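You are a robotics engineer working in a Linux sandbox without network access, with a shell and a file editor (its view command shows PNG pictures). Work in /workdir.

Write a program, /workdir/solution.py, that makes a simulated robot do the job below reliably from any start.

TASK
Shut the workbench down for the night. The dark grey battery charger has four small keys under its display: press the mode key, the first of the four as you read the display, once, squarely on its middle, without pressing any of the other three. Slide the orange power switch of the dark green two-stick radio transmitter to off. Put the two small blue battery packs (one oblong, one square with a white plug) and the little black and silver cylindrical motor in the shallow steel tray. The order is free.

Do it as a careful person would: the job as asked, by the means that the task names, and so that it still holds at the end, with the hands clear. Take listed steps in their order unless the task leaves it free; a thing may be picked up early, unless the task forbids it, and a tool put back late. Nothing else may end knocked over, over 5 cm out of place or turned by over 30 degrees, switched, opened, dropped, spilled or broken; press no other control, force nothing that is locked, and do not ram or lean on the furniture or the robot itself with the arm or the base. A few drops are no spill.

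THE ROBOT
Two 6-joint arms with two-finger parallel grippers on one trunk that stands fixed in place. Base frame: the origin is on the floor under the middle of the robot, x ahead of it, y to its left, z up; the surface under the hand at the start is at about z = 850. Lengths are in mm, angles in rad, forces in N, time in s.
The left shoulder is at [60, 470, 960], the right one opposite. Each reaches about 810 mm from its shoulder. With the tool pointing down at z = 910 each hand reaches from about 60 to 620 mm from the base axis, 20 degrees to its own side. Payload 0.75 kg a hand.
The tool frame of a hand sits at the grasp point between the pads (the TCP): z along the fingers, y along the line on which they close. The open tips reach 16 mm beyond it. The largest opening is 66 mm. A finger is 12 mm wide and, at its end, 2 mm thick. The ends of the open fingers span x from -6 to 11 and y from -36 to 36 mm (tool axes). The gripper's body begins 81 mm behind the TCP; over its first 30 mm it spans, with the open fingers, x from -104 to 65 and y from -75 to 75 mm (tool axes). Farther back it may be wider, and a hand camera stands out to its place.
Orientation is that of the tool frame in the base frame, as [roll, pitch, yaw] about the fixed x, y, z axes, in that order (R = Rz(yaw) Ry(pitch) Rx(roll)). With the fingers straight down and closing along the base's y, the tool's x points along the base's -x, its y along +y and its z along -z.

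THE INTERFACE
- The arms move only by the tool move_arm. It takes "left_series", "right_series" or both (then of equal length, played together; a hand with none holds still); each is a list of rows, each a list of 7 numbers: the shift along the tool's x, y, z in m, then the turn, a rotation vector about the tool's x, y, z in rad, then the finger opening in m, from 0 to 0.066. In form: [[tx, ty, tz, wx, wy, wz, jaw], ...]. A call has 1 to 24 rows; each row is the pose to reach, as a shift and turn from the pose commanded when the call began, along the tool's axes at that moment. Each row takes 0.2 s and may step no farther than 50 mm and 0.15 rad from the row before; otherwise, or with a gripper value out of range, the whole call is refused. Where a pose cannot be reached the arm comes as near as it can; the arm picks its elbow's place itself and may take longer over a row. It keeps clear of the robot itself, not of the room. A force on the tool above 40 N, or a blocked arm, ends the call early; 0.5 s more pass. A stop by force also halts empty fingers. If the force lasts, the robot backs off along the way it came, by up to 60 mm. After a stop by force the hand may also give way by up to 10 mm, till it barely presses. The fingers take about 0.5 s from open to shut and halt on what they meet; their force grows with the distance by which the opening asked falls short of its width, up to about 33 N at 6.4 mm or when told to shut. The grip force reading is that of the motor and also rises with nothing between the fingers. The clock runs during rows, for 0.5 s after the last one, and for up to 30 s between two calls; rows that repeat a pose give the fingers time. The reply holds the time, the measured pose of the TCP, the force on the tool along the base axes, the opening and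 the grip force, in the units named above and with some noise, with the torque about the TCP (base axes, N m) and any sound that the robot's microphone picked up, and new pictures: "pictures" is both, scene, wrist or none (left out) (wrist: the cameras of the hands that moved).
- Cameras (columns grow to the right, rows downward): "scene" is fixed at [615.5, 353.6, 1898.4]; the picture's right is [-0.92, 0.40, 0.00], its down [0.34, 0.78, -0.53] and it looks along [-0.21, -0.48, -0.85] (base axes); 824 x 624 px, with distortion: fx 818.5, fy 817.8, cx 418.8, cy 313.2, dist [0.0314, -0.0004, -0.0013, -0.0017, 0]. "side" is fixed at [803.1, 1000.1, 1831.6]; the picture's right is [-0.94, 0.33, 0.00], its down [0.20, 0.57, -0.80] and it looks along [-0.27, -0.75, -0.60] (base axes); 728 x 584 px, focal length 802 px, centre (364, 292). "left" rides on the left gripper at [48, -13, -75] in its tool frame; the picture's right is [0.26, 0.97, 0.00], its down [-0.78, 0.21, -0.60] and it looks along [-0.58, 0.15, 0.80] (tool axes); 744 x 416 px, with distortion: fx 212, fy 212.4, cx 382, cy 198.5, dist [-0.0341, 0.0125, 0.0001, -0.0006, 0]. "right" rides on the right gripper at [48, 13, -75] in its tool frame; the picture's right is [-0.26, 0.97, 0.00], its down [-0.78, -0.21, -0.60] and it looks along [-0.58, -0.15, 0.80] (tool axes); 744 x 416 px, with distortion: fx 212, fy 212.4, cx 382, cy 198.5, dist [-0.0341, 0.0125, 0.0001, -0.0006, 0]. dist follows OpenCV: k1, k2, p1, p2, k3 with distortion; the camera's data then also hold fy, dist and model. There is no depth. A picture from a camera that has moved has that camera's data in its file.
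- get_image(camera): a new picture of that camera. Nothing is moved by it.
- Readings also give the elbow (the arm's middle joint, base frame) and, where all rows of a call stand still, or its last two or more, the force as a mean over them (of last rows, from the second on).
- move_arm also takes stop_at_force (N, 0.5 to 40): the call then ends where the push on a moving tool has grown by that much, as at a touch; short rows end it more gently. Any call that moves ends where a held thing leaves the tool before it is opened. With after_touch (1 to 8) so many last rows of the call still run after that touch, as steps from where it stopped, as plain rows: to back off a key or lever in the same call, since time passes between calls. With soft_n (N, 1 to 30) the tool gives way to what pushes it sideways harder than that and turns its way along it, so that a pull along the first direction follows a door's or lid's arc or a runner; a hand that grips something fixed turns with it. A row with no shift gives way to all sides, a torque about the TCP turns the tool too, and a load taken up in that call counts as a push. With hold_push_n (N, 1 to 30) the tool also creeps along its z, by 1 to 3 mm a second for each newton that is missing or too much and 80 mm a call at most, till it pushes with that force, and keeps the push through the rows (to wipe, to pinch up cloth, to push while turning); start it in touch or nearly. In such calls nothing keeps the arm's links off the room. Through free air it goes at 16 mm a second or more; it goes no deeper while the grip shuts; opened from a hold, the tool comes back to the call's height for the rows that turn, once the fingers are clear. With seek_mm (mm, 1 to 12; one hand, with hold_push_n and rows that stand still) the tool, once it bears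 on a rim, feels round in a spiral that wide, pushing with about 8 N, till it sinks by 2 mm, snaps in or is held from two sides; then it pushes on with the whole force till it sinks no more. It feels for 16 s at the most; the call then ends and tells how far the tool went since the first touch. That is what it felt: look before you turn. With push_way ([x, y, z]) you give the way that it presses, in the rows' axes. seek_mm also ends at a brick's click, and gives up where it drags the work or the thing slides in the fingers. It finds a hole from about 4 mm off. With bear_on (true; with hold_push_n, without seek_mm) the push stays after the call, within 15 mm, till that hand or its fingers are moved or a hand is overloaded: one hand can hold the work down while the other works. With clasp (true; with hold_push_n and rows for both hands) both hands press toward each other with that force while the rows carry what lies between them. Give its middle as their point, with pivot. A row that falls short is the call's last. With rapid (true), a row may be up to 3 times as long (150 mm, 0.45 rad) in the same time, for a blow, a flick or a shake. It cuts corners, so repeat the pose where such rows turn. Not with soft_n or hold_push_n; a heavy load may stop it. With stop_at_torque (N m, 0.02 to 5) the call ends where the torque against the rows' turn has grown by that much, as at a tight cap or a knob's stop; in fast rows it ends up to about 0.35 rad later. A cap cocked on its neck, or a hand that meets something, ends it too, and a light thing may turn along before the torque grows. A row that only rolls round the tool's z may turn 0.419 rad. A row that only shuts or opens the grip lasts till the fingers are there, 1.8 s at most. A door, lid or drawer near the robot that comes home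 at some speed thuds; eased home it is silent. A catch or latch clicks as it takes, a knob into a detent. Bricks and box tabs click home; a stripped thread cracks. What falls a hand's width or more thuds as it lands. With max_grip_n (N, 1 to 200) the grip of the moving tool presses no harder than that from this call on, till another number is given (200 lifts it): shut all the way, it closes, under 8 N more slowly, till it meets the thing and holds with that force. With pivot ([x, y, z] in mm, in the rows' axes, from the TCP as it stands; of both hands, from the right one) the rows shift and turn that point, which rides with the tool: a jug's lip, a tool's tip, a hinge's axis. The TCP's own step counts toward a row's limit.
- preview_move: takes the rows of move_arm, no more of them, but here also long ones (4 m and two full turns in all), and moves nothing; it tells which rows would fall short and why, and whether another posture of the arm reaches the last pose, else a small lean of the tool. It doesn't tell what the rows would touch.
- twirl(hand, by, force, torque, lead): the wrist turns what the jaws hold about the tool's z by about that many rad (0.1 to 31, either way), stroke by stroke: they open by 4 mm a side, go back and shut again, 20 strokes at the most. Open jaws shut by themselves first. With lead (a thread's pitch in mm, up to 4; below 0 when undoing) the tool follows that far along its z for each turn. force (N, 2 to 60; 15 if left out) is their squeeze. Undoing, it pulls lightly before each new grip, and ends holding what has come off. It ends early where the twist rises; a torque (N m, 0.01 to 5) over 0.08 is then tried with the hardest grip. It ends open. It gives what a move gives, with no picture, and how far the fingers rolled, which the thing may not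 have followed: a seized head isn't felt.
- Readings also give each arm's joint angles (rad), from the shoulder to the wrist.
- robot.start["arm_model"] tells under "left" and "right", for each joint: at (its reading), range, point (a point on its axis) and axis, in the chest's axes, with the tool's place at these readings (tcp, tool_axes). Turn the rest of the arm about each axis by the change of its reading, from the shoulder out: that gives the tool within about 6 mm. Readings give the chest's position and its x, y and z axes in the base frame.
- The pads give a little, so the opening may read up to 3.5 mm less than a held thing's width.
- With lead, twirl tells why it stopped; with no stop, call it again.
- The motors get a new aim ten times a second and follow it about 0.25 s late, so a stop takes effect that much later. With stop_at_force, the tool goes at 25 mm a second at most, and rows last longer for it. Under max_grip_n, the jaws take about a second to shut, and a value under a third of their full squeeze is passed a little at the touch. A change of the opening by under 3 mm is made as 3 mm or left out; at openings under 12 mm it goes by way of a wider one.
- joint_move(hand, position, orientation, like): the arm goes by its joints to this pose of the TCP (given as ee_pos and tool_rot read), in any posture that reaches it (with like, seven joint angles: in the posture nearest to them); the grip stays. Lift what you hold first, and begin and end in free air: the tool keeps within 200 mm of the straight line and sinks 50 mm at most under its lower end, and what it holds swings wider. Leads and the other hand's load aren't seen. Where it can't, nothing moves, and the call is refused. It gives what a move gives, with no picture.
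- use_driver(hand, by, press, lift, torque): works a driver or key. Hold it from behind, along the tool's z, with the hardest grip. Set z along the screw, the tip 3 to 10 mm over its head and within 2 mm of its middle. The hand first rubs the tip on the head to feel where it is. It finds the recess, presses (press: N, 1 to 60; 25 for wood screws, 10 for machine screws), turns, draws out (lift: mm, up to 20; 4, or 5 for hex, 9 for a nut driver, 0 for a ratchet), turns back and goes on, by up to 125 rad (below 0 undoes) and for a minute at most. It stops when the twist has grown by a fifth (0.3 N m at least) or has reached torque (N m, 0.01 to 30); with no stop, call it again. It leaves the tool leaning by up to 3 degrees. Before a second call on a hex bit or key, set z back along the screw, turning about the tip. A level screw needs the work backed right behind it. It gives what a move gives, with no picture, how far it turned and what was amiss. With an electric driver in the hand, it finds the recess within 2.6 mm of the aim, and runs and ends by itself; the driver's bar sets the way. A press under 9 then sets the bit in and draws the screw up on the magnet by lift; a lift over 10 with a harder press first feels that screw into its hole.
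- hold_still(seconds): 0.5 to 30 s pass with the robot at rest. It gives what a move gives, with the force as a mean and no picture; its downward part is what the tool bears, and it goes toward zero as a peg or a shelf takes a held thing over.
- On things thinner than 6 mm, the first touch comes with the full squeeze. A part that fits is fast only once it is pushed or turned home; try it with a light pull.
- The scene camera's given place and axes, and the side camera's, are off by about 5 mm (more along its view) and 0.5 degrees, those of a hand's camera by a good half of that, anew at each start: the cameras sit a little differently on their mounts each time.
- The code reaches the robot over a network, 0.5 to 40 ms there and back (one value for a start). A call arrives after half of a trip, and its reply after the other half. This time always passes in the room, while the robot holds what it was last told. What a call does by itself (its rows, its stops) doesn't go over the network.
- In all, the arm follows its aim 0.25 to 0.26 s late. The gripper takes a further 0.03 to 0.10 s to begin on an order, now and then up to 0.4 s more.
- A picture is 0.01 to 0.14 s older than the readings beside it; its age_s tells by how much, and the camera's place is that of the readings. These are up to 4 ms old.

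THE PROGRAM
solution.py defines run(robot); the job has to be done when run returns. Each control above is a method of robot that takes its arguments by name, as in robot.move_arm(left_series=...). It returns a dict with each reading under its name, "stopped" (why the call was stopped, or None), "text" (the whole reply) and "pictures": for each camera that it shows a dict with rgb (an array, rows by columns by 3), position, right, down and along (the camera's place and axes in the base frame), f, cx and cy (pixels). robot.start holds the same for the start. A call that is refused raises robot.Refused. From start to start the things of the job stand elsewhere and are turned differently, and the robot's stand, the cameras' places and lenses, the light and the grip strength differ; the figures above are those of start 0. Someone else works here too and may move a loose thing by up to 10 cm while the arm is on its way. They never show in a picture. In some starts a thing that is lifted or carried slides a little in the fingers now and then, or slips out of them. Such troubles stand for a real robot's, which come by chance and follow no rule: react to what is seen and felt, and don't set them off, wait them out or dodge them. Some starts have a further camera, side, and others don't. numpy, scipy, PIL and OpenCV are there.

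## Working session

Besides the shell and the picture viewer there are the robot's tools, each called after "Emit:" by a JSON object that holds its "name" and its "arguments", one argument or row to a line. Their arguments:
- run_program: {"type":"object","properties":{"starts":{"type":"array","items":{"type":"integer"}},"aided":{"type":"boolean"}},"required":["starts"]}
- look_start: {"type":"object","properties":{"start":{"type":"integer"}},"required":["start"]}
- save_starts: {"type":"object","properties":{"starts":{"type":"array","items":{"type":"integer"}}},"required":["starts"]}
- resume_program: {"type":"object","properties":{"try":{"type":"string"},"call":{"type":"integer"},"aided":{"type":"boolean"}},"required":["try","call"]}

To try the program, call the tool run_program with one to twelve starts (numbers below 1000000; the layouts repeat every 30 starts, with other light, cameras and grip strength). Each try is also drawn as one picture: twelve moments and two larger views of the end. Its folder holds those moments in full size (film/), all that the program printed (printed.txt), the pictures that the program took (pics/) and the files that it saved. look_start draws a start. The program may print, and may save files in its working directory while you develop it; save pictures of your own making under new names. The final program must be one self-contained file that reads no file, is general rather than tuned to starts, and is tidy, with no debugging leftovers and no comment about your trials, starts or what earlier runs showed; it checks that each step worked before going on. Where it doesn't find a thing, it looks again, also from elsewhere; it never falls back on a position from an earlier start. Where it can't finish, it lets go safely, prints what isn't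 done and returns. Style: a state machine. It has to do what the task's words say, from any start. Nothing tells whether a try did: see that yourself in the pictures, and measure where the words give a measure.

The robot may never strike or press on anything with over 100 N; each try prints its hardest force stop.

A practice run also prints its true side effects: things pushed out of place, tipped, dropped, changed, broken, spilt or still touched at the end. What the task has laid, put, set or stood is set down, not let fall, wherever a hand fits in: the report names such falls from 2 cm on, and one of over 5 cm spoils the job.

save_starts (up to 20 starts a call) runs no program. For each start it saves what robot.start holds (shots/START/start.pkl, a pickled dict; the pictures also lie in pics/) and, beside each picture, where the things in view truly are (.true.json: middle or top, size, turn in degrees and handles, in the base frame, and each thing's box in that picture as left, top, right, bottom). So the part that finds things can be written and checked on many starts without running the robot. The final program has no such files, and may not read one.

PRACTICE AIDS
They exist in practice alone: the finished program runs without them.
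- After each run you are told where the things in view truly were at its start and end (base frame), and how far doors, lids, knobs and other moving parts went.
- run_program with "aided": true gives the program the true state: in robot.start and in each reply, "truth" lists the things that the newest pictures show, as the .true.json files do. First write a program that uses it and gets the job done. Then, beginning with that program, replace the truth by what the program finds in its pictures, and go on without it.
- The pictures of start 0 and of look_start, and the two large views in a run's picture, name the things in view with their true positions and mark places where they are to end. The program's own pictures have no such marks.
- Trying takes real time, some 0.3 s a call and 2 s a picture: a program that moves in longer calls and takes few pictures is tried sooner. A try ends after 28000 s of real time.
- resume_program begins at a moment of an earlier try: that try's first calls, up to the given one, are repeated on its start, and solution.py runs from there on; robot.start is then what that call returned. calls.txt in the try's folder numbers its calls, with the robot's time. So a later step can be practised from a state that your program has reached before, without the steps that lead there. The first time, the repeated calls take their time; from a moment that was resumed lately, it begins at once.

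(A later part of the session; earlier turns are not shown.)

Emit:
{"name": "resume_program", "arguments": {
  "try": "071_start118",
  "call": 28
}}

```text
start 118: the program ran to its end; ended at 527 s after 142 calls; force stops 0; side effects: none; picture: runs/073_start118/film.png
truly, at the start (base frame, mm): charger mode key middle [758.0, -262.0, 883.0], slid to -0.0 (shut 0.0, open 1.0); radio power switch middle [406.0, 107.0, 892.0], slid to 10.0 (shut 0.0, open 10.0); flat battery pack middle [331.0, -290.0, 856.0], turned -27.0 degrees; steel parts tray top [420.0, -123.0, 852.0], turned -90.0 degrees; small battery pack middle [286.0, 79.0, 855.0], turned 88.0 degrees; brushless motor middle [309.0, -196.0, 858.0], turned 119.0 degrees; charger minus key middle [761.0, -280.0, 883.0], slid to -0.0 (shut 0.0, open 1.0); charger plus key middle [764.0, -298.0, 883.0], slid to -0.0 (shut 0.0, open 1.0); charger start key middle [766.0, -316.0, 883.0], slid to -0.0 (shut 0.0, open 1.0); steering stick middle [434.0, 61.0, 913.0], turned to 0.0 degrees (shut 0.0, open 25.0); throttle stick middle [434.0, 153.0, 913.0], turned to -0.0 degrees (shut 0.0, open 25.0); radio transmitter middle [434.0, 107.0, 869.0], turned -90.0 degrees; steel parts tray middle [420.0, -123.0, 860.0], turned -90.0 degrees; front right wheel middle [581.0, -330.0, 966.0], turned to -0.0 degrees (shut 0.0, open 360.0); cleaning brush middle [580.0, 177.0, 867.0], turned -10.0 degrees; cream pack balance plug middle [656.0, -326.0, 988.0], turned -35.0 degrees
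truly, at the end (base frame, mm): charger mode key middle [758.0, -262.0, 883.0], slid to -0.0 (shut 0.0, open 1.0); radio power switch middle [394.0, 107.0, 892.0], slid to -0.0 (shut 0.0, open 10.0); flat battery pack middle [418.0, -88.0, 858.0], turned -40.0 degrees; steel parts tray top [420.0, -123.0, 852.0], turned -90.0 degrees; small battery pack middle [424.0, -159.0, 857.0], turned -165.0 degrees; brushless motor middle [433.0, -125.0, 860.0], turned 124.0 degrees; charger minus key middle [761.0, -280.0, 883.0], slid to -0.0 (shut 0.0, open 1.0); charger plus key middle [764.0, -298.0, 883.0], slid to -0.0 (shut 0.0, open 1.0); charger start key middle [766.0, -316.0, 883.0], slid to -0.0 (shut 0.0, open 1.0); front left wheel middle [581.0, -432.0, 938.0], turned to -0.0 degrees (shut 0.0, open 360.0); charge lead socket middle [594.0, -534.0, 857.0], turned 49.0 degrees
truly, parts that move: charger mode key slides from 0 (shut) to 1 (open) mm: -0 at the start, -0 to 1.2 on the way, -0 at the end; radio power switch slides from 0 (shut) to 10 (open) mm: 10 at the start, -0 to 10 on the way, -0 at the end; charger minus key slides from 0 (shut) to 1 (open) mm: -0 at the start, -0 to -0 on the way, -0 at the end; charger plus key slides from 0 (shut) to 1 (open) mm: -0 at the start, -0 to -0 on the way, -0 at the end; charger start key slides from 0 (shut) to 1 (open) mm: -0 at the start, -0 to -0 on the way, -0 at the end; steering stick turns from 0 (shut) to 25 (open) degrees: 0 at the start, 0 to 0 on the way, 0 at the end; throttle stick turns from 0 (shut) to 25 (open) degrees: -0 at the start, -0 to -0 on the way, -0 at the end; front right wheel turns from 0 (shut) to 360 (open) degrees: -0 at the start, -0 to -0 on the way, -0 at the end
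[36] HOOK carry
[37] square pack: the tray is no longer where it was
[80] HOOK find_item
[109] moved motor
[109] motor: it is no longer where it was
[123] in tray mot 0.64 obl 0.90 squ 0.82
[126] knob [-28.5   0.2]
[130] HOOK slide_switch
[131] moved transmitter
[131] switch: the transmitter is no longer where it was
[135] knob [-28.8  -0.2]
[149] knob [-38.2   0. ]
[158] panel [ 765.1 -262.7  881.5] 7 0.29
[158] aim [ 0.3  0.8 17.7] [ 44 -38  58 -94  69 -55]
[159] heard: click
[159] press [ 0.8 -0.2 -1.2]
[166] in tray mot 0.65 obl 0.86 squ 0.80
[170] The workbench is shut down.
[170] cpu 99 mem 586
```

```bash
cd /workdir/dev; ls; cat p[1-6]_*.py > ../solution.py; wc ../solution.py; python -c "import ast;ast.parse(open('/workdir/solution.py').read())"; sed -n 1,420p ../solution.py
```

```text
base2.py
c1.py
e1.py
ed.py
ev.py
ex3.py
gap.py
hk.py
hk.sh
k1.py
k2.py
k3.py
lib.py
m1.py
m2.py
m3.py
m4.py
m5.py
m6.py
m7.py
mem.py
mk
mkr
mkx.py
model.py
n1.py
n10.py
n2.py
n3.py
n4.py
n5.py
n6.py
n7.py
n8.py
n9.py
o1.py
o2.py
o3.py
o4.py
o5.py
o6.py
o7.py
o8.py
old
out
p1_geom.py
p2_cam.py
p3_arm.py
p4_find.py
p5_plan.py
p6_job.py
q1.py
q10.py
q11.py
q12.py
q13.py
q14.py
q15.py
q16.py
q17.py
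q18.py
q2.py
q3.py
q4.py
q5.py
q6.py
q7.py
q8.py
q9.py
r1.py
r2.py
r3.py
r4.py
r5.py
r6.py
reg.py
rp.py
s1.py
s2.py
s3.py
s4.py
s5.py
sheet.py
t1.py
t2.py
t4.py
t5.py
t6.py
t7.py
t8.py
tail.py
u1.py
u2.py
u3.py
u4.py
u5.py
u6.py
u7.py
var.sh
x1.py
xb1.py
xb2.py
xb3.py
xb4.py
xb5.py
xb7.py
xb8.py
 1662  9878 81968 ../solution.py
"""Shuts the workbench down: packs and motor into the tray, transmitter off, charger mode key pressed.

Lengths are in mm and angles in rad, in the base frame. The arms are soft and their readings are some degrees
off, so the program first calibrates them on the bench top's mottling and then works from the hand cameras.
"""
from contextlib import suppress
from dataclasses import dataclass
from functools import lru_cache

import cv2
import numpy as np
from scipy import ndimage
from scipy.optimize import least_squares, lsq_linear
from scipy.spatial.transform import Rotation

BENCH_Z, MAT_Z = 850.0, 855.0
UP = np.array([0.0, 0.0, 1.0])
OPEN = 66.0
TIP = 16.0
deg = np.radians


class Trouble(Exception):
    """A step did not work out."""


# ---------------------------------------------------------------------------------------------- geometry

def turn(axis, angle):
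    """Rotation matrices about x, y or z (axis 0, 1, 2), for any array of angles."""
    angle = np.asarray(angle, float)
    a, b = (axis + 1) % 3, (axis + 2) % 3
    R = np.zeros(angle.shape + (3, 3))
    R[..., axis, axis] = 1
    R[..., a, a] = R[..., b, b] = np.cos(angle)
    R[..., b, a], R[..., a, b] = np.sin(angle), -np.sin(angle)
    return R


def flipped(R):
    return np.swapaxes(R, -1, -2)


def unit(v):
    return v / np.linalg.norm(v, axis=-1, keepdims=True)


def short_of(wanted, have):
    return np.maximum(0, wanted - have)


def angle_between(ways, way):
    """In degrees."""
    return np.degrees(np.arccos(np.clip(unit(ways) @ unit(way), -1, 1)))


def away_from(places, others, distance):
    """Which places are farther than a distance from all the others, as seen from above."""
    return np.all([np.ones(places.shape[:-1]), *(np.linalg.norm((places - other)[..., :2], axis=-1) > distance
                                                 for other in others)], axis=0)


def squared_up(axes):
    """The rotation matrix whose columns are nearest to the three given axes."""
    u, _, vt = np.linalg.svd(np.array(axes, float).T)
    return u @ vt


def combinations(*values):
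    return [v.ravel() for v in np.meshgrid(*values, indexing="ij")]


def tool_frame(heading, lean, roll):
    """Tool axes that lean from straight down toward a heading, and are then rolled about the fingers."""
    return turn(2, heading) @ turn(1, np.pi - np.asarray(lean)) @ turn(2, roll)


def block(middle, size):
    """The corners of a box."""
    return np.array(middle, float) + np.stack(combinations(*[[-s / 2, s / 2] for s in size]), 1)


def box_surface(middle, size, pitch):
    grid = np.stack(combinations(*[np.linspace(-s / 2, s / 2, int(s / pitch) + 2) for s in size]), 1)
    return grid[np.isclose(np.abs(grid), np.array(size) / 2).any(1)] + middle


class Chain:
    """Kinematics of one arm: waist, shoulder, elbow and a roll-pitch-roll wrist, zero when stretched along x."""

    def __init__(self, model, chest):
        used = [0, 1, 3, 4, 5, 6]
        points = np.array(model["point"])[used] + chest
        tcp = np.array(model["tcp"]) + chest
        self.shoulder = points[1]
        self.upper, self.fore, self.hand = np.linalg.norm(np.diff([*points[[1, 2, 4]], tcp], axis=0), axis=1)
        angles = self.inverse(squared_up(model["tool_axes"]), tcp)
        sense = np.sign((self.joint_axes(angles)[0] * np.array(model["axis"])[used]).sum(1))
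        ends = angles + sense * (np.array(model["range"])[used].T - np.array(model["at"])[used])
        self.low, self.high = ends.min(0), ends.max(0)

    def links(self, q):
        """Elbow, wrist, tool axes and TCP."""
        upper = turn(2, q[..., 0]) @ turn(1, q[..., 1])
        fore = upper @ turn(1, q[..., 2])
        R = fore @ turn(0, q[..., 3]) @ turn(1, q[..., 4]) @ turn(0, q[..., 5]) @ turn(1, np.pi / 2)
        elbow = self.shoulder + self.upper * upper[..., 0]
        wrist = elbow + self.fore * fore[..., 0]
        return elbow, wrist, R, wrist + self.hand * R[..., 2]

    def forward(self, q):
        return self.links(q)[2:]

    def inverse(self, R, tcp):
        """Joint angles with the elbow up; NaN where the pose is out of reach."""
        d = tcp - self.hand * R[..., 2] - self.shoulder
        cosine = ((d ** 2).sum(-1) - self.upper ** 2 - self.fore ** 2) / (2 * self.upper * self.fore)
        bend = np.arccos(np.where(np.abs(cosine) <= 1, cosine, np.nan))
        waist = np.arctan2(d[..., 1], d[..., 0])
        pitch = (-np.arctan2(d[..., 2], np.hypot(d[..., 0], d[..., 1]))
                 - np.arctan2(self.fore * np.sin(bend), self.upper + self.fore * np.cos(bend)))
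        M = flipped(turn(2, waist) @ turn(1, pitch + bend)) @ R @ turn(1, -np.pi / 2)
        return np.stack([waist, pitch, bend, np.arctan2(M[..., 1, 0], -M[..., 2, 0]),
                         np.arccos(np.clip(M[..., 0, 0], -1, 1)), np.arctan2(M[..., 0, 1], M[..., 0, 2])], -1)

    def joint_axes(self, q):
        """Each joint's axis, and a point on it."""
        elbow, wrist, R, _ = self.links(q)
        side = turn(2, q[0])[:, 1]
        across = (turn(2, q[0]) @ turn(1, q[1] + q[2]) @ turn(0, q[3]))[:, 1]
        axes = np.array([UP, side, side, unit(wrist - elbow), across, R[:, 2]])
        return axes, np.array([self.shoulder, self.shoulder, elbow, wrist, wrist, wrist])

    def levers(self, q, point):
        """How a point that rides on the hand moves with each joint (6 x 3)."""
        axes, origins = self.joint_axes(q)
        return np.cross(axes, point - origins)


# ---------------------------------------------------------------------------------------------- the hand

# Height along the tool's z, least and greatest x, and thickness of a finger.
FINGER_SECTIONS = np.array([(16, -2.5, 8.5, 1.5), (0, -8, 12, 8), (-25, -18, 18, 17), (-40, -27, 29, 27),
                            (-55, -27, 29, 27), (-74, -19, 19, 27)], float)
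# Middle and size of the boxes that hold the gripper's body.
BODY_BOXES = [((0, 0, -90), (38, 150, 18)), ((0, 0, -97), (66, 110, 4)), ((-3, 0, -117), (52, 48, 40)),
              ((-78, 0, -120), (52, 44, 42)), ((-42, 0, -127), (30, 22, 20)), ((0, 0, -176), (40, 52, 80)),
              ((54, 0, -82), (20, 46, 20))]
BODY = np.vstack([box_surface(*box, pitch=20) for box in BODY_BOXES])
PAD = np.array([3, 0, TIP])


def finger_points(opening, side, z=np.linspace(-74, TIP, 13)):
    """Points on one finger's outline in tool axes."""
    back, front, thick = (np.interp(-z, -FINGER_SECTIONS[:, 0], FINGER_SECTIONS[:, k]) for k in (1, 2, 3))
    return np.vstack([np.c_[back + a * (front - back), side * (opening / 2 + b * thick), z]
                      for a in (0, 0.5, 1) for b in (0, 1)])


def hand_points(opening, lowest=TIP):
    """Points on the whole hand, down to a given height along the fingers."""
    return np.vstack([BODY, *(finger_points(opening, side, np.linspace(-74, lowest, 7)) for side in (1, -1))])


def tip_points(opening):
    return np.vstack([finger_points(opening, side, np.linspace(-20, TIP, 7)) for side in (1, -1)])


# ---------------------------------------------------------------------------------------------- pictures

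def grown(mask, radius):
    kernel = cv2.getStructuringElement(cv2.MORPH_ELLIPSE, (2 * abs(radius) + 1,) * 2)
    return (cv2.dilate if radius > 0 else cv2.erode)(mask.astype(np.uint8), kernel) > 0


def blur(image, sigma):
    return cv2.GaussianBlur(np.asarray(image, np.float32), (0, 0), sigma)


def sample(image, pixels):
    """Image values at a two-dimensional array of pixel places; zero outside the image."""
    return cv2.remap(np.asarray(image, np.float32), pixels.astype(np.float32), None, cv2.INTER_LINEAR)


class View:
    """A hand camera's picture with its colour classes, placed by the arm's present calibration."""

    def __init__(self, arm, picture):
        self.arm, self.angles = arm, arm.read
        self.rgb = np.asarray(picture["rgb"])
        self.focal = np.float32([picture["f"], picture.get("fy", picture["f"])])
        self.middle = np.float32([picture["cx"], picture["cy"]])
        self.distortion = np.float32(picture.get("dist", np.zeros(5)))
        self.place()
        self.clear = ~grown(self.own_hand(arm.opening), 3)
        red, green, warm, cool = self.colours()
        self.bench = (warm > 0.27) & (warm < 1.15) & (np.abs(cool + 0.02) < 0.16) & (red > 3.4)
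        self.mat = (warm < -0.25) & (cool > 0) & (cool < -0.55 * warm) & (green > 4.1)

    def colours(self):
        """The logarithms of red and green, and by how much those of red and of blue exceed that of green."""
        red, green, blue = np.log(blur(self.rgb, 0.7) + 4).transpose(2, 0, 1)
        return red, green, red - green, blue - green

    @lru_cache(maxsize=16)
    def cues(self):
        """Pictures that are about 0.5 where a certain kind of surface shows, and less elsewhere."""
        red, green, warm, cool = self.colours()
        bright = np.maximum(red, green)
        around = np.log(cv2.medianBlur(self.rgb, 15) + np.float32(4))
        on_grey = grown((np.ptp(around, axis=2) < 0.22) & (around[..., 1] < 4.95), -1)
        tint = (warm - around[..., 0] + around[..., 1]) * on_grey
        colour = blur(self.rgb[..., 0], 0.7) - blur(self.rgb[..., 1], 0.7)
        usual = np.subtract(*cv2.medianBlur(self.rgb, 61).astype(np.float32).transpose(2, 0, 1)[:2])
        faded = np.clip(1.3 - 1.5 * np.abs(colour) / np.maximum(np.abs(usual), 35), 0, 1)
        cues = {"ground": (self.bench | self.mat) - 0.5,
                "blue": ((cool > 0.3) & (cool > -0.9 * warm)) - 0.5,
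                "steel": ((np.abs(cool) < 0.3) & (np.abs(warm) < 0.27)) - 0.5,
                "metal": faded * (np.abs(cool) < 0.3) * np.where(bright < 5.1, 1, 0.5) - 0.5,
                "red": np.clip(2 * warm, 0, 1) - 0.5,
                "orange": ((warm > 0.45) & (cool < -0.2) & (red > 4.6)) - 0.5,
                "pale": np.clip(np.minimum(red, green) - 4.55, -0.5, 0.5),
                "grey": on_grey - 0.5,
                "print": np.clip(bright - around[..., :2].max(2), -0.1, 0.6) * on_grey,
                "red print": np.clip(4 * tint, -0.3, 0.6),
                "green print": np.clip(-4 * tint, -0.3, 0.6)}
        return {name: cue.astype(np.float16) for name, cue in cues.items()}

    def place(self):
        self.axes, self.position = self.arm.camera_pose(self.angles, self.arm.error)

    def own_hand(self, opening):
        R, tcp = self.arm.chain.forward(self.angles + self.arm.error[:6])
        mask = np.zeros(self.rgb.shape[:2], np.uint8)
        for side in (1, -1):
            local = (finger_points(opening, side) @ R.T + tcp - self.position) @ self.axes
            outline = self.to_pixels(local[local[:, 2] > 5]).clip(-3000, 3000)
            cv2.fillConvexPoly(mask, cv2.convexHull(outline.astype(np.int32)), 1)
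        return mask

    def to_pixels(self, local):
        x, y = local[..., 0] / local[..., 2], local[..., 1] / local[..., 2]
        k1, k2, p1, p2, k3 = self.distortion
        r2 = x * x + y * y
        gain = 1 + r2 * (k1 + r2 * (k2 + r2 * k3))
        return np.stack([x * gain + 2 * p1 * x * y + p2 * (r2 + 2 * x * x),
                         y * gain + 2 * p2 * x * y + p1 * (r2 + 2 * y * y)], -1) * self.focal + self.middle

    def project(self, points):
        """Pixel places of points; those far outside the field of view fall off the picture."""
        local = np.subtract(points, self.position, dtype=np.float32) @ np.float32(self.axes)
        outside = np.hypot(local[..., 0], local[..., 1]) > 2.4 * local[..., 2]
        local[outside] = UP
        pixels = self.to_pixels(local)
        pixels[outside] = -50
        return pixels

    def sharpness(self, points):
        """How large level patches at these places show, compared with one right under the camera at 200 mm."""
        way = np.subtract(self.position, points, dtype=np.float32)
        return np.maximum(way[..., 2], 0) / np.linalg.norm(way, axis=-1) ** 3 * 200 ** 2

    def sees(self, points):
        """Which of a list of points are in the picture and not behind the fingers."""
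        return sample(self.clear, self.project(np.atleast_2d(points))[None])[0] > 0.99


# ---------------------------------------------------------------------------------------------- calibration

class Calibration:
    """Finds each arm's joint offsets and camera seat, so that all its views of the bench's mottling agree."""

    SPREAD = np.r_[deg([1.2, 0.4, 0.4, 3, 3, 3, 0.3, 0.3, 0.3]), 2.5, 2.5, 2.5]
    CELL, PATCH, PLENTY = 1.5, 14, 60
    PLANE = np.stack([*np.meshgrid(np.arange(200, 640, CELL), np.arange(-680, 680, CELL))], -1)
    PLANE = np.concatenate([PLANE, np.full_like(PLANE[..., :1], BENCH_Z)], -1)

    def __init__(self, arms):
        self.arms, self.views, self.textures, self.pairs = arms, [], [], []

    def add(self, view, search):
        """Takes in a new view, unless there are plenty."""
        if len(self.views) >= self.PLENTY:
            return
        self.views.append(view)
        self.textures.append(self.texture(view))
        if self.tie(len(self.views) - 1, search):
            self.solve()
            self.textures[-1] = self.texture(view)
            if search > 10:
                self.textures = [self.texture(v) for v in self.views]

    def polish(self):
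        """Matches all views afresh, now that they nearly agree; tells the mean mismatch in rad."""
        self.textures = [self.texture(v) for v in self.views]
        self.pairs = []
        for index in range(len(self.views)):
            self.tie(index, 6)
        return self.solve() if self.pairs else np.inf

    def texture(self, view):
        """The mottling as seen from above, evened out in contrast, and where it is known."""
        height = view.position[2] - BENCH_Z
        pixels = view.project(self.PLANE)
        known = sample(grown(view.bench & view.clear, -3), pixels) > 0.99
        known &= np.linalg.norm(self.PLANE - view.position, axis=-1) < 2.6 * height
        linear = view.rgb.astype(np.float32) ** 2.2
        pigment = np.log(np.maximum(linear[..., 0] - linear[..., 1], 50))
        flat = sample(blur(pigment, max(0.8, 130 / height)), pixels)

        def mean(image, sigma):
            return blur(image * known, sigma) / np.maximum(blur(known, sigma), 1e-3)

        detail = (mean(flat, 1) - mean(flat, 4)) * known
        return detail / (np.sqrt(mean(detail ** 2, 6)) + 2e-3), known

    def tie(self, index, search):
        known = self.textures[index][1]
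        overlap = [(known & other[1]).sum() for other in self.textures[:index]]
        ties = 0
        for other in np.argsort(overlap)[::-1][:4]:
            found = self.match(self.textures[index], self.textures[other], search)
            if len(found):
                found = found[np.linspace(0, len(found) - 1, min(len(found), 30)).astype(int)]
                rays = [unit((self.PLANE[0, 0] + np.c_[cells * self.CELL, np.zeros(len(cells))] - view.position)
                             @ view.axes) for cells, view in ((found[:, :2], self.views[index]),
                                                              (found[:, 2:], self.views[other]))]
                self.pairs.append((np.tile([index, other], (len(found), 1)), np.stack(rays, 1)))
                ties += len(found)
        return ties

    def match(self, first, second, search):
        """Cells of the first texture and the places where they show in the second."""
        half, size = self.PATCH, 2 * self.PATCH + 1
        share = [cv2.blur(known.astype(np.float32), (size, size)) for _, known in (first, second)]
        spots = np.argwhere(((share[0] > 0.8) & (share[1] > 0.6))[half:-half:12, half:-half:12]) * 12 + half
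        padded, found = np.pad(second[0], search), []
        for r, c in spots[::len(spots) // 150 + 1]:
            score = cv2.matchTemplate(padded[r - half:r + half + 1 + 2 * search, c - half:c + half + 1 + 2 * search],
                                      first[0][r - half:r + half + 1, c - half:c + half + 1], cv2.TM_CCORR) / size ** 2
            _, best, _, (i, j) = cv2.minMaxLoc(score)
            if best > 0.35 and 0 < min(i, j) and max(i, j) < 2 * search:
                di, dj = (0.5 * (a - b) / min(a - 2 * best + b, -1e-6)
                          for a, b in (score[j, [i - 1, i + 1]], score[[j - 1, j + 1], i]))
                found.append((c, r, c + i + di - search, r + j + dj - search))
        found = np.array(found).reshape(-1, 4)
        if len(found) >= 10:
            _, agree = cv2.findHomography(found[:, :2], found[:, 2:], cv2.RANSAC, 1.0)
            if agree is not None and agree.sum() >= max(10, 0.25 * len(found)):
                return found[agree.ravel() > 0]
        return found[:0]

    def solve(self):
        which, rays = (np.concatenate(part) for part in zip(*self.pairs))
        angles = np.array([view.angles for view in self.views])
        owned = [np.array([view.arm is arm for view in self.views]) for arm in self.arms]

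        def mismatch(scaled):
            axes, position = np.zeros((len(angles), 3, 3)), np.zeros((len(angles), 3))
            for arm, own, error in zip(self.arms, owned, scaled.reshape(len(self.arms), -1) * self.SPREAD):
                axes[own], position[own] = arm.camera_pose(angles[own], error)
            way, origin = np.einsum("nkij,nkj->nki", axes[which], rays), position[which]
            reach = (BENCH_Z - origin[..., 2]) / np.minimum(way[..., 2], -0.05)
            hit = origin + way * reach[..., None]
            return (hit[:, 0, :2] - hit[:, 1, :2]) / reach.mean(1, keepdims=True)

        def residual(scaled):
            miss = mismatch(scaled).ravel() / 0.003
            return np.r_[miss / (1 + miss ** 2) ** 0.25, scaled]

        fit = least_squares(residual, np.ravel([arm.error / self.SPREAD for arm in self.arms]),
                            method="lm", ftol=1e-4, diff_step=None)
        for arm, error in zip(self.arms, fit.x.reshape(len(self.arms), -1) * self.SPREAD):
            arm.error = error
        for view in self.views:
            view.place()
        return np.median(np.linalg.norm(mismatch(fit.x), axis=1))


# ---------------------------------------------------------------------------------------------- free space

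class Room:
    """What stands on the bench: the space through which no view has seen the bare bench or the mat."""

    CELL, CEILING = 5.0, BENCH_Z + 215
    CORNER = np.array([252.5, -647.5, BENCH_Z + 7.5])
    SHAPE = (124, 240, 42)

    def __init__(self):
        self.cells = (np.indices(self.SHAPE).transpose(1, 2, 3, 0) * self.CELL + self.CORNER).astype(np.float32)
        self.free = np.zeros(self.SHAPE, bool)
        self.hidden = np.zeros(self.SHAPE, np.uint8)
        self.solid = self.field = None
        self.things, self.fixtures = {}, {}

    def carve(self, view):
        ground = grown(grown(view.bench | view.mat, -2), 1)
        left = ~self.free
        u, v = np.rint(view.project(self.cells[left])).astype(int).T
        inside = (u >= 0) & (u < ground.shape[1]) & (v >= 0) & (v < ground.shape[0])
        u, v = u * inside, v * inside
        seen = inside & view.clear[v, u]
        self.free[left] = seen & ground[v, u]
        self.hidden[left] += seen

    def note(self, name, fit, boxes):
        """Puts a recognised thing's own boxes in the place of its rough hull."""
        self.things[name] = fit, np.array(boxes, float)
        low, high = (extreme(np.vstack([block(*box) for box in boxes]), axis=0) for extreme in (np.min, np.max))
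        top = high[2] + (high - low)[:2].min()
        own = fit.to_own(self.cells)
        self.free |= ((own > low - 12) & (own < np.r_[high[:2], top] + 12)).all(-1)

    def fill(self, name, points):
        """Puts a large thing's own surface in the place of its hull, which spreads the more the higher it reaches."""
        filled = np.zeros(self.SHAPE, bool)
        filled[tuple(np.rint((points - self.CORNER) / self.CELL).astype(int).clip(0, np.array(self.SHAPE) - 1).T)] = 1
        aside = ndimage.distance_transform_edt(~filled.any(2))[..., None] * self.CELL
        shadow = aside < 8 + 1.5 * short_of(self.cells[0, 0, :, 2], BENCH_Z + 35)
        self.fixtures[name] = ndimage.binary_fill_holes(filled), shadow
```

```bash
cd /workdir; sed -n 420,900p solution.py
```

```text
        self.fixtures[name] = ndimage.binary_fill_holes(filled), shadow

    def update(self):
        hull = ~self.free & (self.hidden >= 3) & ~np.any([shadow for _, shadow in self.fixtures.values()], axis=0)
        near_edge = ndimage.median_filter(self.free[..., 0].argmax(0), 61)
        hull[np.arange(self.SHAPE[0])[:, None] <= near_edge + 1] = False  # no bench shows behind the space before it
        if "car" in self.fixtures:
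            for level in range(1, self.SHAPE[2]):  # nothing else on the bench overhangs much
                hull[..., level] &= grown(hull[..., level - 1], level % 2)
        self.solid = np.any([hull, *(filled for filled, _ in self.fixtures.values())], axis=0)
        depth = np.where(self.solid, 0.5 - ndimage.distance_transform_cdt(self.solid),
                         ndimage.distance_transform_edt(~self.solid) - 0.5)
        self.field = depth.astype(np.float32) * self.CELL

    def distance(self, points, ignore=None):
        """How far points are from the nearest thing; before the first look, from the height the hands start at."""
        if self.field is None:
            return points[..., 2] - self.CEILING
        flat = points.reshape(-1, 3)
        index = (flat - self.CORNER) / self.CELL
        inside = np.clip(index, 0, np.array(self.SHAPE) - 1)
        gap = ndimage.map_coordinates(self.field, inside.T, order=1)
        beyond = np.linalg.norm(index - inside, axis=-1) * self.CELL
        gap = np.where(beyond > 0, np.hypot(np.maximum(gap, 0), beyond), gap)
        low = np.flatnonzero(flat[:, 2] < BENCH_Z + 110)
        for name, (fit, boxes) in self.things.items():
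            if name != ignore:
                near = low[np.abs(flat[low, :2] - fit.position[:2]).max(1, initial=0) < boxes[:, 1].max() / 2 + 70]
                out = np.abs(fit.to_own(flat[near])[:, None] - boxes[:, 0]) - boxes[:, 1] / 2
                signed = np.linalg.norm(np.maximum(out, 0), axis=-1) + np.minimum(out.max(-1), 0)
                gap[near] = np.minimum(gap[near], signed.min(1))
        return gap.reshape(points.shape[:-1])


# ---------------------------------------------------------------------------------------------- motion

# The robot leaves up to a millimetre of a move undone till the next one; a small roll to and fro makes it finish.
WIGGLE = np.array([0, 0, 0, 0, 0, 0.026])


class Stopped(Trouble):
    """The robot ended a move early."""


def crowding(gaps):
    """A cost that grows with every point that comes near something; about the worst shortfall from 25 mm."""
    return np.cbrt((short_of(25, gaps) ** 3).sum(-1))


class Friction:
    """Learns how far each joint comes to rest from its command, by posture and by the way it last turned."""

    SAG = np.array([0, 0.010, 0.005, 0, 0, 0])
    BAND = np.array([0.003, 0.018, 0.010, 0.004, 0.004, 0.005])

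    def __init__(self):
        self.seen = []

    def note(self, q, way, lag):
        self.seen = self.seen[-79:] + [(q, way, lag)]

    def lag(self, q, way):
        """Reading less command, for rows of joint angles and of the ways (1 or -1) that the joints turn."""
        lag = self.SAG - self.BAND * way
        if not self.seen:
            return lag
        old_q, old_way, old_lag = map(np.array, zip(*self.seen))
        age = np.arange(len(old_q), 0, -1.0)
        all_q, all_way, all_age = np.r_[old_q, q], np.r_[old_way, way], np.r_[age, np.zeros(len(q))]
        apart = (((all_q[:, None] - old_q) * [0.5, 1, 1, 1, 0.7, 0.4]) ** 2).sum(-1)
        alike = 1 + 0.5 * np.exp(-apart) + 0.08 * np.exp(-10 * apart - np.abs(all_age[:, None] - age) / 3)
        for j in range(6):
            used = np.flatnonzero(old_way[:, j])
            kernel = alike[:, used] * (1 + all_way[:, j, None] * old_way[used, j])
            surprise = old_lag[used, j] - self.SAG[j] + self.BAND[j] * old_way[used, j]
            lag[:, j] += kernel[len(old_q):] @ np.linalg.solve(kernel[used] + 0.05 * np.eye(len(used)), surprise)
        return lag


class Arm:
    """One arm, moved in calibrated joint angles with the joints' friction allowed for."""

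    def __init__(self, robot, side, room):
        self.robot, self.side, self.room = robot, side, room
        self.chain = Chain(robot.start["arm_model"][side], np.round(robot.start["chest position"]))
        self.friction = Friction()
        self.error, self.way, self.clicks = np.zeros(12), np.zeros(6), 0
        self.take(robot.start)
        self.sent, self.jaw = self.read, self.opening
        R, tcp = self.chain.forward(self.read)
        camera = robot.start["pictures"][side]
        self.seat_axes = R.T @ squared_up([camera[k] for k in ("right", "down", "along")])
        self.seat = R.T @ (np.array(camera["position"]) - tcp)

    def take(self, reply):
        self.reply, self.opening = reply, reply[self.side + "_opening"]
        self.clicks += str(reply.get("heard")).count("click")
        R = Rotation.from_euler("xyz", reply[self.side + "_tool_rot"]).as_matrix()
        self.read = self.chain.inverse(R, np.array(reply[self.side + "_ee_pos"]))

    @property
    def q(self):
        return self.read + self.error[:6]

    def point(self, on_tool):
        R, tcp = self.chain.forward(self.q)
        return tcp + R @ on_tool

    def camera_pose(self, angles, error):
        R, tcp = self.chain.forward(angles + error[:6])
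        return R @ cv2.Rodrigues(error[6:9])[0] @ self.seat_axes, tcp + R @ (self.seat + error[9:])

    def posture(self, R, tcp):
        """Joint angles for poses of the tool; NaN where the arm would be strained."""
        q = self.chain.inverse(R, tcp)
        read = q - self.error[:6]
        good = ((read > self.chain.low + 0.07) & (read < self.chain.high - 0.07)).all(-1)
        good &= (read[..., 2] > 0.36) & (read[..., 2] < 2.5) & (np.abs(read[..., 3]) < 1.5) & (read[..., 4] > 0.22)
        return np.where(good[..., None], q, np.nan)

    def gaps(self, q, points, ignore=None, floor=BENCH_Z):
        """How far the given points of the hand, and points of the forearm, are from the bench and what is on it."""
        elbow, wrist, R, tcp = self.chain.links(q)
        hand = points @ flipped(R) + tcp[..., None, :]
        forearm = elbow[..., None, :] + np.linspace(0, 1, 21)[:, None] * (wrist - elbow)[..., None, :]
        return np.concatenate([np.minimum(self.room.distance(hand, ignore), hand[..., 2] - floor),
                               self.room.distance(forearm) - 26], axis=-1)

    def clearance(self, q, points, ignore=None):
        return self.gaps(q, points, ignore).min(-1)

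    def anchor(self):
        """Gives the arm an absolute command that holds it where it is, for the rows that follow to start from."""
        self.sent = self.read - self.friction.lag(self.q[None], np.zeros((1, 6)))[0] * [0, 1, 0, 0, 0, 0]
        R, tcp = self.chain.forward(self.sent)
        self.take(self.robot.joint_move(hand=self.side, position=tcp.tolist(),
                                        orientation=Rotation.from_matrix(R).as_euler("xyz").tolist(),
                                        like=list(map(float, self.reply[self.side + "_joint angles"]))))

    def strides(self, path, pace):
        """The length of each step of a path, in rows."""
        R, tcp = self.chain.forward(path)
        turned = Rotation.from_matrix(flipped(R[:-1]) @ R[1:]).magnitude()
        return np.maximum(np.linalg.norm(np.diff(tcp, axis=0), axis=1) / pace, turned / 0.145)

    def send(self, commands, **options):
        """Plays commanded joint angles, one row each."""
        commands = np.vstack([self.sent, commands])
        pace = 140 if options.get("rapid") else 48
        while (long := np.flatnonzero(self.strides(commands, pace) > 1)).size:
            commands = np.insert(commands, long + 1, (commands[long] + commands[long + 1]) / 2, axis=0)
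        pictures = options.pop("pictures", "none")
        for first in range(1, len(commands), 24):
            batch = commands[first:first + 24]
            (R0, tcp0), (R, tcp) = self.chain.forward(self.sent), self.chain.forward(batch)
            rows = np.c_[(tcp - tcp0) @ R0 / 1000, Rotation.from_matrix(R0.T @ R).as_rotvec(),
                         np.full(len(batch), min(self.jaw, OPEN) / 1000)]
            self.take(self.robot.move_arm(**{self.side + "_series": rows.tolist()}, **options,
                                          pictures=pictures if first + 24 >= len(commands) else "none"))
            self.sent = batch[-1]
            if self.reply["stopped"]:
                why = self.reply["stopped"]
                self.anchor()
                raise Stopped(why)

    def commands(self, path, pace):
        """Rows for a close-spaced path of joint angles, at most pace mm apart, and the way each joint turns last."""
        path = np.vstack([self.q, path])
        length = np.r_[0, np.cumsum(self.strides(path, pace) + 1e-9)]
        speed = np.ones(int(length[-1] * 1.04) + 2)
        speed[0], speed[-1] = 0.6, 0.35
        marks = np.r_[0, np.cumsum(speed)] / speed.sum() * length[-1]
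        rows = np.stack([np.interp(marks, length, joint) for joint in path.T], 1)
        way = np.zeros_like(rows)
        for k, step in enumerate(np.diff(rows, axis=0)):
            way[k + 1] = np.where(np.abs(step) > 1e-4, np.sign(step), way[k])
        way = way[1:] * (np.ptp(rows, axis=0) > 0.001)
        return np.where(way == 0, self.sent, rows[1:] - self.error[:6] - self.friction.lag(rows[1:], way)), way[-1]

    def follow(self, path, pace=40.0, free=True, **options):
        """Moves along a path; a move that ends in free air teaches the friction model."""
        commands, way = self.commands(path, pace)
        self.way = np.where(way == 0, self.way, way)
        self.send(np.vstack([commands, commands[-1] + WIGGLE * free, commands[-1]]), **options)
        if free:
            self.friction.note(self.q, way, self.read - self.sent)

    def folding(self, q, points):
        """Postures by which a nearly stretched arm rises and then bends its elbow, if there is room for that.

        Shoulder and elbow always turn the same way: against each other, their friction would read as a large force.
        """
        bend = 0.9 - q[2]
        lifted = q - [0, 0.7 * bend + 0.08, 0.02, 0, 0, 0]
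        corners = np.array([q, lifted, lifted + [0, 0.03, bend, 0, 0, 0]])
        gaps = self.clearance(np.linspace(corners[:-1], corners[1:], 20), points)
        return corners if bend > 0.1 and gaps.min() > min(gaps[0, 0] - 3, 15) else corners[:1]

    def travel(self, goal, **options):
        """Goes to a posture through free air."""
        if np.isnan(goal).any():
            raise Trouble("a pose is out of reach")
        points = hand_points(max(self.jaw, self.opening))
        for corner in self.folding(self.q, points)[1:]:
            self.swing(corner)
        *corners, folded = self.folding(goal, points)
        path = self.route(folded, points)
        pace = 40 if self.clearance(path, points).min() > 20 else 20
        self.follow(path, pace, **({} if corners else options))
        for corner in corners[:0:-1]:
            self.swing(corner)
        if corners:
            self.swing(goal, **options)

    def swing(self, goal, **options):
        self.follow(np.linspace(self.q, goal, 12)[1:], 25, **options)

    def ease(self, goal, way, **options):
        """A swing in which shoulder and elbow both turn down (way 1) or both up (-1), if only a little."""
        goal = goal.copy()
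        goal[1:3] += way * short_of(0.004, way * (goal - self.q)[1:3])
        self.swing(goal, **options)

    def route(self, goal, points):
        """The least crowded of some paths to a posture that rise and swing aside at either end."""
        def leg(start, end):
            steps = int(np.abs((end - start) * [1, 1, 0.7, 0.3, 0.3, 0.2]).max() / 0.015) + 2
            path = np.linspace(start, end, steps)[1:]
            return path, (crowding(self.gaps(path, points)) ** 3).sum() + 3 * len(path)

        detours = (0, 0), (0, 0.12), (0, 0.28), (0, 0.45), (0.1, 0.15), (-0.1, 0.15), (0.16, 0.3), (-0.16, 0.3)
        detours = np.array([(aside, -up, 0, 0, 0, 0) for aside, up in detours])
        outs, ins = [leg(self.q, self.q + by) for by in detours], [leg(goal + by, goal) for by in detours]
        best, lowest = None, np.inf
        for a, b in sorted(np.ndindex(len(outs), len(ins)), key=lambda pair: outs[pair[0]][1] + ins[pair[1]][1]):
            if outs[a][1] + ins[b][1] < lowest:
                legs = outs[a], leg(self.q + detours[a], goal + detours[b]), ins[b]
                if (cost := sum(part[1] for part in legs)) < lowest:
                    best, lowest = np.vstack([part[0] for part in legs]), cost
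        return best

    def straight(self, R, tcp):
        """The path on which the TCP goes straight to a place while the tool turns evenly to the given axes."""
        R0, start = self.chain.forward(self.q)
        share = np.linspace(0, 1, 25)[1:, None]
        axes = R0 @ Rotation.from_rotvec(share * Rotation.from_matrix(R0.T @ R).as_rotvec()).as_matrix()
        path = self.chain.inverse(axes, start + share * (tcp - start))
        if np.isnan(path).any() or np.abs(np.diff(path, axis=0)).max() > 0.5:
            raise Trouble("a straight move is out of reach")
        return path

    def line(self, R, tcp, pace, **options):
        self.follow(self.straight(R, tcp), pace, **options)

    def home_in(self, R, tcp, tolerance, pace=10.0, tries=3, **options):
        """Goes straight to a pose, and corrects till the fingertips are within the tolerance."""
        for _ in range(tries):
            self.line(R, tcp, pace, **options)
            miss = np.linalg.norm(self.point(PAD) - tcp - R @ PAD)
            if miss < tolerance:
                break
        return miss

    def nudge(self, R, on_tool, place, **options):
        """A small step of a point of the tool to a place. It is exact, since none of the large joints turns back."""
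        point, large = self.point(on_tool), np.arange(6) < 3
        twist = Rotation.from_matrix(R @ self.chain.forward(self.q)[0].T).as_rotvec()
        step = lsq_linear(np.c_[self.chain.levers(self.q, point), 30 * self.chain.joint_axes(self.q)[0]].T,
                          np.r_[place - point, 30 * twist], method="bvls",
                          bounds=(np.where(large & (self.way > 0), 0, -1), np.where(large & (self.way < 0), 0, 1))).x
        way = np.where(np.abs(step) > 0.002, np.sign(step), self.way)
        command = self.sent + step + 0.6 * Friction.BAND * (way - self.way)
        self.way = way
        rows = np.linspace(self.sent, command, int(np.linalg.norm(place - point) / 6) + 2)[1:-1]
        self.send([*rows, command + WIGGLE, command - WIGGLE, command], **options)

    def sink(self, depth, pace):
        """Lowers the command straight down. The arm's softness makes a light push of what lies beyond a touch."""
        R, tcp = self.chain.forward(self.sent)
        commands = self.chain.inverse(R, tcp - np.linspace(0, depth, max(round(depth / pace), 1) + 1)[1:, None] * UP)
        if np.isnan(commands).any():
            raise Trouble("the stroke is out of reach")
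        self.send(commands)

    def unload(self):
        """Ends a downward push at once: a jerk frees the shoulder from its friction and lifts the hand by 25 mm."""
        self.send([np.r_[self.sent[0], self.read[1:] - [jerk, 0.02, 0, 0, 0]] for jerk in (0.11, 0.07)], rapid=True)

    def draw_back(self, distance):
        """Takes the hand away from what it was at: along the fingers, upward or in between, as there is room."""
        R, tcp = self.chain.forward(self.q)
        goals = self.posture(R, tcp + distance * unit(np.linspace(-R[:, 2], UP, 5)))
        paths = [np.linspace(self.q, goal, 12)[1:] for goal in (*goals, self.q - [0, distance / 600, 0, 0, 0, 0])
                 if not np.isnan(goal).any()]
        self.follow(min(paths, key=lambda path: crowding(self.gaps(path, hand_points(self.opening))).sum()), 12)

    def shift(self, by, pace=20.0, **options):
        R, tcp = self.chain.forward(self.q)
        self.line(R, tcp + by, pace, **options)

    def grip(self, opening, **options):
        self.jaw = opening
        self.send(np.tile(self.sent, (4, 1)), **options)

    def view(self):
        """The picture that came with the last move, or else a new one."""
        pictures = self.reply.get("pictures") or {}
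        if self.side not in pictures:
            pictures = self.robot.get_image(camera=self.side)["pictures"]
        return View(self, pictures[self.side])


# ---------------------------------------------------------------------------------------------- finding things

def disc(middle, radius):
    angle = np.linspace(0, 2 * np.pi, 24, endpoint=False)
    return np.array(middle, float) + radius * np.c_[np.cos(angle), np.sin(angle), 0 * angle]


def roller(start, end, radius):
    """A cylinder that lies along x."""
    return np.vstack([disc((0, 0, x), radius) for x in (start, end)])[:, ::-1]


def post(height, radius):
    """A cylinder that stands on its end."""
    return roller(-height / 2, height / 2, radius)[:, ::-1]


@dataclass
class Fit:
    """Where a stencil fits best, and how well (1 at best)."""
    position: np.ndarray
    yaw: float
    score: float

    def to_base(self, points):
        return self.position + np.asarray(points, float) @ turn(2, self.yaw).T

    def to_own(self, points):
        return (points - self.position) @ turn(2, self.yaw)


def stencil(patches, yaw, eye, cell, half):
    """Convex patches, each painted 1, 0 or -1, as an eye sees them on the level plane through their origin."""
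    picture = np.zeros((2 * half + 1,) * 2, np.float32)
    for corners, value in patches:
        points = corners @ turn(2, yaw).T
        flat = (eye + (points - eye) * (eye[2] / (eye[2] - points[:, 2:])))[:, :2] / cell + half
        cv2.fillConvexPoly(picture, cv2.convexHull(np.rint(flat * 16).astype(np.int32)), float(value), shift=4)
    return picture / np.where(picture > 0, max((picture > 0).sum(), 1), max((picture < 0).sum(), 1)).astype(np.float32)


def match(views, layers, middle, reach, cell, yaws, allowed=None):
    """Slides and turns a stencil over the level plane round middle; all its layers have to agree with their cues.

    Over a wide reach the stencil is drawn as from straight above, over a short one as each view sees it.
    The score is that of the part in sight.
    """
    half = int(1.35 * max(np.linalg.norm(c, axis=1).max() for _, patches in layers for c, _ in patches) / cell)
    cues = sorted({cue for cue, _ in layers})
    across, along = (np.arange(-n, n + 1) * cell for n in (np.ones(2) * reach / cell).astype(int) + half)
    plane = np.float32(np.stack(np.broadcast_arrays(across, along[:, None], 0), -1) + middle)
    inner = np.s_[half:-half, half:-half]
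    evidence, weights = [], 0
    for view in views:
        at = view.project(plane)
        weight = sample(view.clear, at) * view.sharpness(plane)
        weights, flat = weights + weight, np.array([sample(view.cues()[cue], at) for cue in cues]) * weight
        if np.max(reach) <= 40:
            evidence.append((view.position - middle, flat))
        else:
            evidence = [(1e6 * UP, flat + sum(earlier for _, earlier in evidence))]
    evidence = [(eye, dict(zip(cues, np.float32(flat / (weights + 0.005))))) for eye, flat in evidence]
    usable = True if allowed is None else allowed(plane[inner])
    best = Fit(middle, 0.0, 0.0)
    for yaw in yaws:
        score = usable * np.prod([np.maximum(sum(
            cv2.matchTemplate(flat[cue], stencil(patches, yaw, eye, cell, half), cv2.TM_CCORR)
            for eye, flat in evidence), 0) for cue, patches in layers], axis=0) ** (1 / len(layers))
        at = np.unravel_index(score.argmax(), score.shape)
        if score[at] > best.score:
            best, (row, column) = Fit(plane[inner][at].astype(float), yaw, float(score[at])), at
    if best.score:
        used = sum(np.abs(stencil(patches, best.yaw, evidence[0][0], cell, half)) for _, patches in layers)
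        seen = (weights / (weights + 0.005))[row:row + 2 * half + 1, column:column + 2 * half + 1]
        best.score /= max(np.average(seen, weights=used), 0.4)
    return best


@dataclass
class Shape:
    """A thing's looks and the boxes that it fills, round a point at the given height over the bench."""
    height: float
    layers: list
    least: float
    boxes: tuple = ()
    grips: tuple = ()
    from_afar: list = None
    cell: float = 0.5
    step: float = deg(15)
    width: float = 16

    def search(self, views, middle, reach, allowed=None):
        """The likeliest place in a wide area."""
        return match(views, self.from_afar or self.layers, np.r_[middle[:2], BENCH_Z + self.height], reach, 1.5,
                     np.arange(0, 2 * np.pi, self.step), allowed)

    def pick(self, views, middle, reach):
        """The best of the four likeliest places in a wide area."""
        rough = []
        for _ in range(4):
            rough.append(self.search(views, middle, reach, lambda at: away_from(at, [f.position for f in rough], 50)))
        return max((self.settle(views, fit, True) for fit in rough), key=lambda fit: fit.score)

    def settle(self, views, fit, any_way=False, allowed=None):
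        """The exact place near a rough one, from the views that show it largest."""
        views = sorted(views, key=lambda view: -view.sharpness(fit.position) * view.sees(fit.position)[0])[:8]
        yaws = np.arange(0, 2 * np.pi, self.step) if any_way else fit.yaw + self.step * np.arange(-2, 3)
        fit = match(views, self.layers, fit.position, max(14, 26 * self.cell), 2 * self.cell, yaws, allowed)
        return match(views, self.layers, fit.position, 4, self.cell, fit.yaw + self.step * np.linspace(-0.8, 0.8, 13),
                     allowed)


def outline(middle, size, band=4):
    return [(block(middle, np.add(size, (2 * band, 2 * band, 0))), -1), (block(middle, size), 1)]


def on_panel(u, v, rise=0.0):
    """Points of the charger's sloping panel: u along the keys and v up the slope from the mode key's middle."""
    u, v, rise = np.broadcast_arrays(u, v, rise)
    return np.stack([v, -u, rise], -1) @ turn(1, -PANEL_SLOPE).T


def panel_patch(left, right, low, high):
    return on_panel([left, right, right, left], [low, low, high, high])


def key_square(number, half):
    return panel_patch(KEY_PITCH * number - half, KEY_PITCH * number + half, -half, half)


def key_frames(*numbers):
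    """The lines printed round the charger's keys: red for the mode key, green for the last one."""
    return [(key_square(n, half), value) for half, value in ((10.4, -1), (8.4, 1), (7.1, -1), (5, 0)) for n in numbers]


PANEL_SLOPE, KEY_PITCH, KEY_RISE = deg(25.7), 18.1, 2.7
CHARGER = Shape(
    32.5, [("red print", key_frames(0)), ("green print", key_frames(3)), ("print", key_frames(0, 1, 2, 3))], 0.06,
    from_afar=[("red print", [(panel_patch(-18, 45, -10, 18), -1), (key_square(0, 8.5), 1)]),
               ("green print", [(panel_patch(9, 72, -10, 18), -1), (key_square(3, 8.5), 1)]),
               ("print", [(panel_patch(-22, 76, -12, 18), -1), (panel_patch(-9, 63, -13, 18), 1)]),
               ("print", [(panel_patch(-22, 76, 22, 46), -1), (panel_patch(-6, 61, 29, 42), 1)]),
               ("grey", [(panel_patch(-30, 80, -12, 24), 1)]),
               ("ground", [(block((-42, -27, -30), (16, 100, 0)), 1), (block((42, -27, 0), (112, 116, 0)), -1)])],
    cell=0.25, step=deg(6))
CHARGER_PLAIN = 0.14  # the score from afar at which there is no doubt
CHARGER_SURFACE = np.vstack([box_surface((42, -27, -20), (126, 126, 24), 4),
                             box_surface((80, -27, 8), (50, 126, 32), 4),
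                             on_panel(*combinations(np.arange(-36, 90, 4), np.arange(-20, 62, 4)))])


def car_parts(grow):
    """The model car's wheels, chassis and front bumper, each made larger all round."""
    wheel = roller(-11 - grow, 11 + grow, 29 + grow)[:, [1, 0, 2]]
    parts = [*(wheel + hub for hub in CAR_HUBS), *(block(at, np.add(size, 2 * grow)) for at, size in CAR_BOXES[:2])]
    return [part @ CAR_ROLL.T for part in parts]


# The car stands askew on a post. Its boxes are the chassis, the bumpers, the battery, and its strap and plugs.
CAR_ROLL, CAR_HUBS = turn(0, deg(15)), np.stack(combinations([-74, 74], [-53, 53], [0]), 1)
CAR_BOXES = [((4, 4, 14), (235, 50, 30)), ((-118, 3, 10), (14, 84, 20)), ((126, 4, 14), (10, 84, 20)),
             ((23, 8, 36), (36, 50, 24)), ((25, 70, 35), (30, 64, 6)), ((1, 55, 21), (8, 22, 8)),
             ((25, 37, -13), (12, 12, 30))]
CAR_OUTLINE = "ground", [(part, value) for grow, value in ((12, 1), (0, -1)) for part in car_parts(grow)]
CAR = Shape(102, [CAR_OUTLINE, ("blue", outline((-80, -6, 22), (20, 26, 12), 10))], 0.25, from_afar=[CAR_OUTLINE],
            cell=1.0, step=deg(6))
WHEEL = np.array([(x, y, z) for x, y, z in zip(*combinations(range(-28, 29, 4), range(-9, 10, 3), range(-28, 29, 4)))
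                  if np.hypot(x, z) < 28.5])
CAR_SURFACE = np.vstack([np.vstack([*(WHEEL + hub for hub in CAR_HUBS), *(box_surface(*box, 4) for box in CAR_BOXES)])
```

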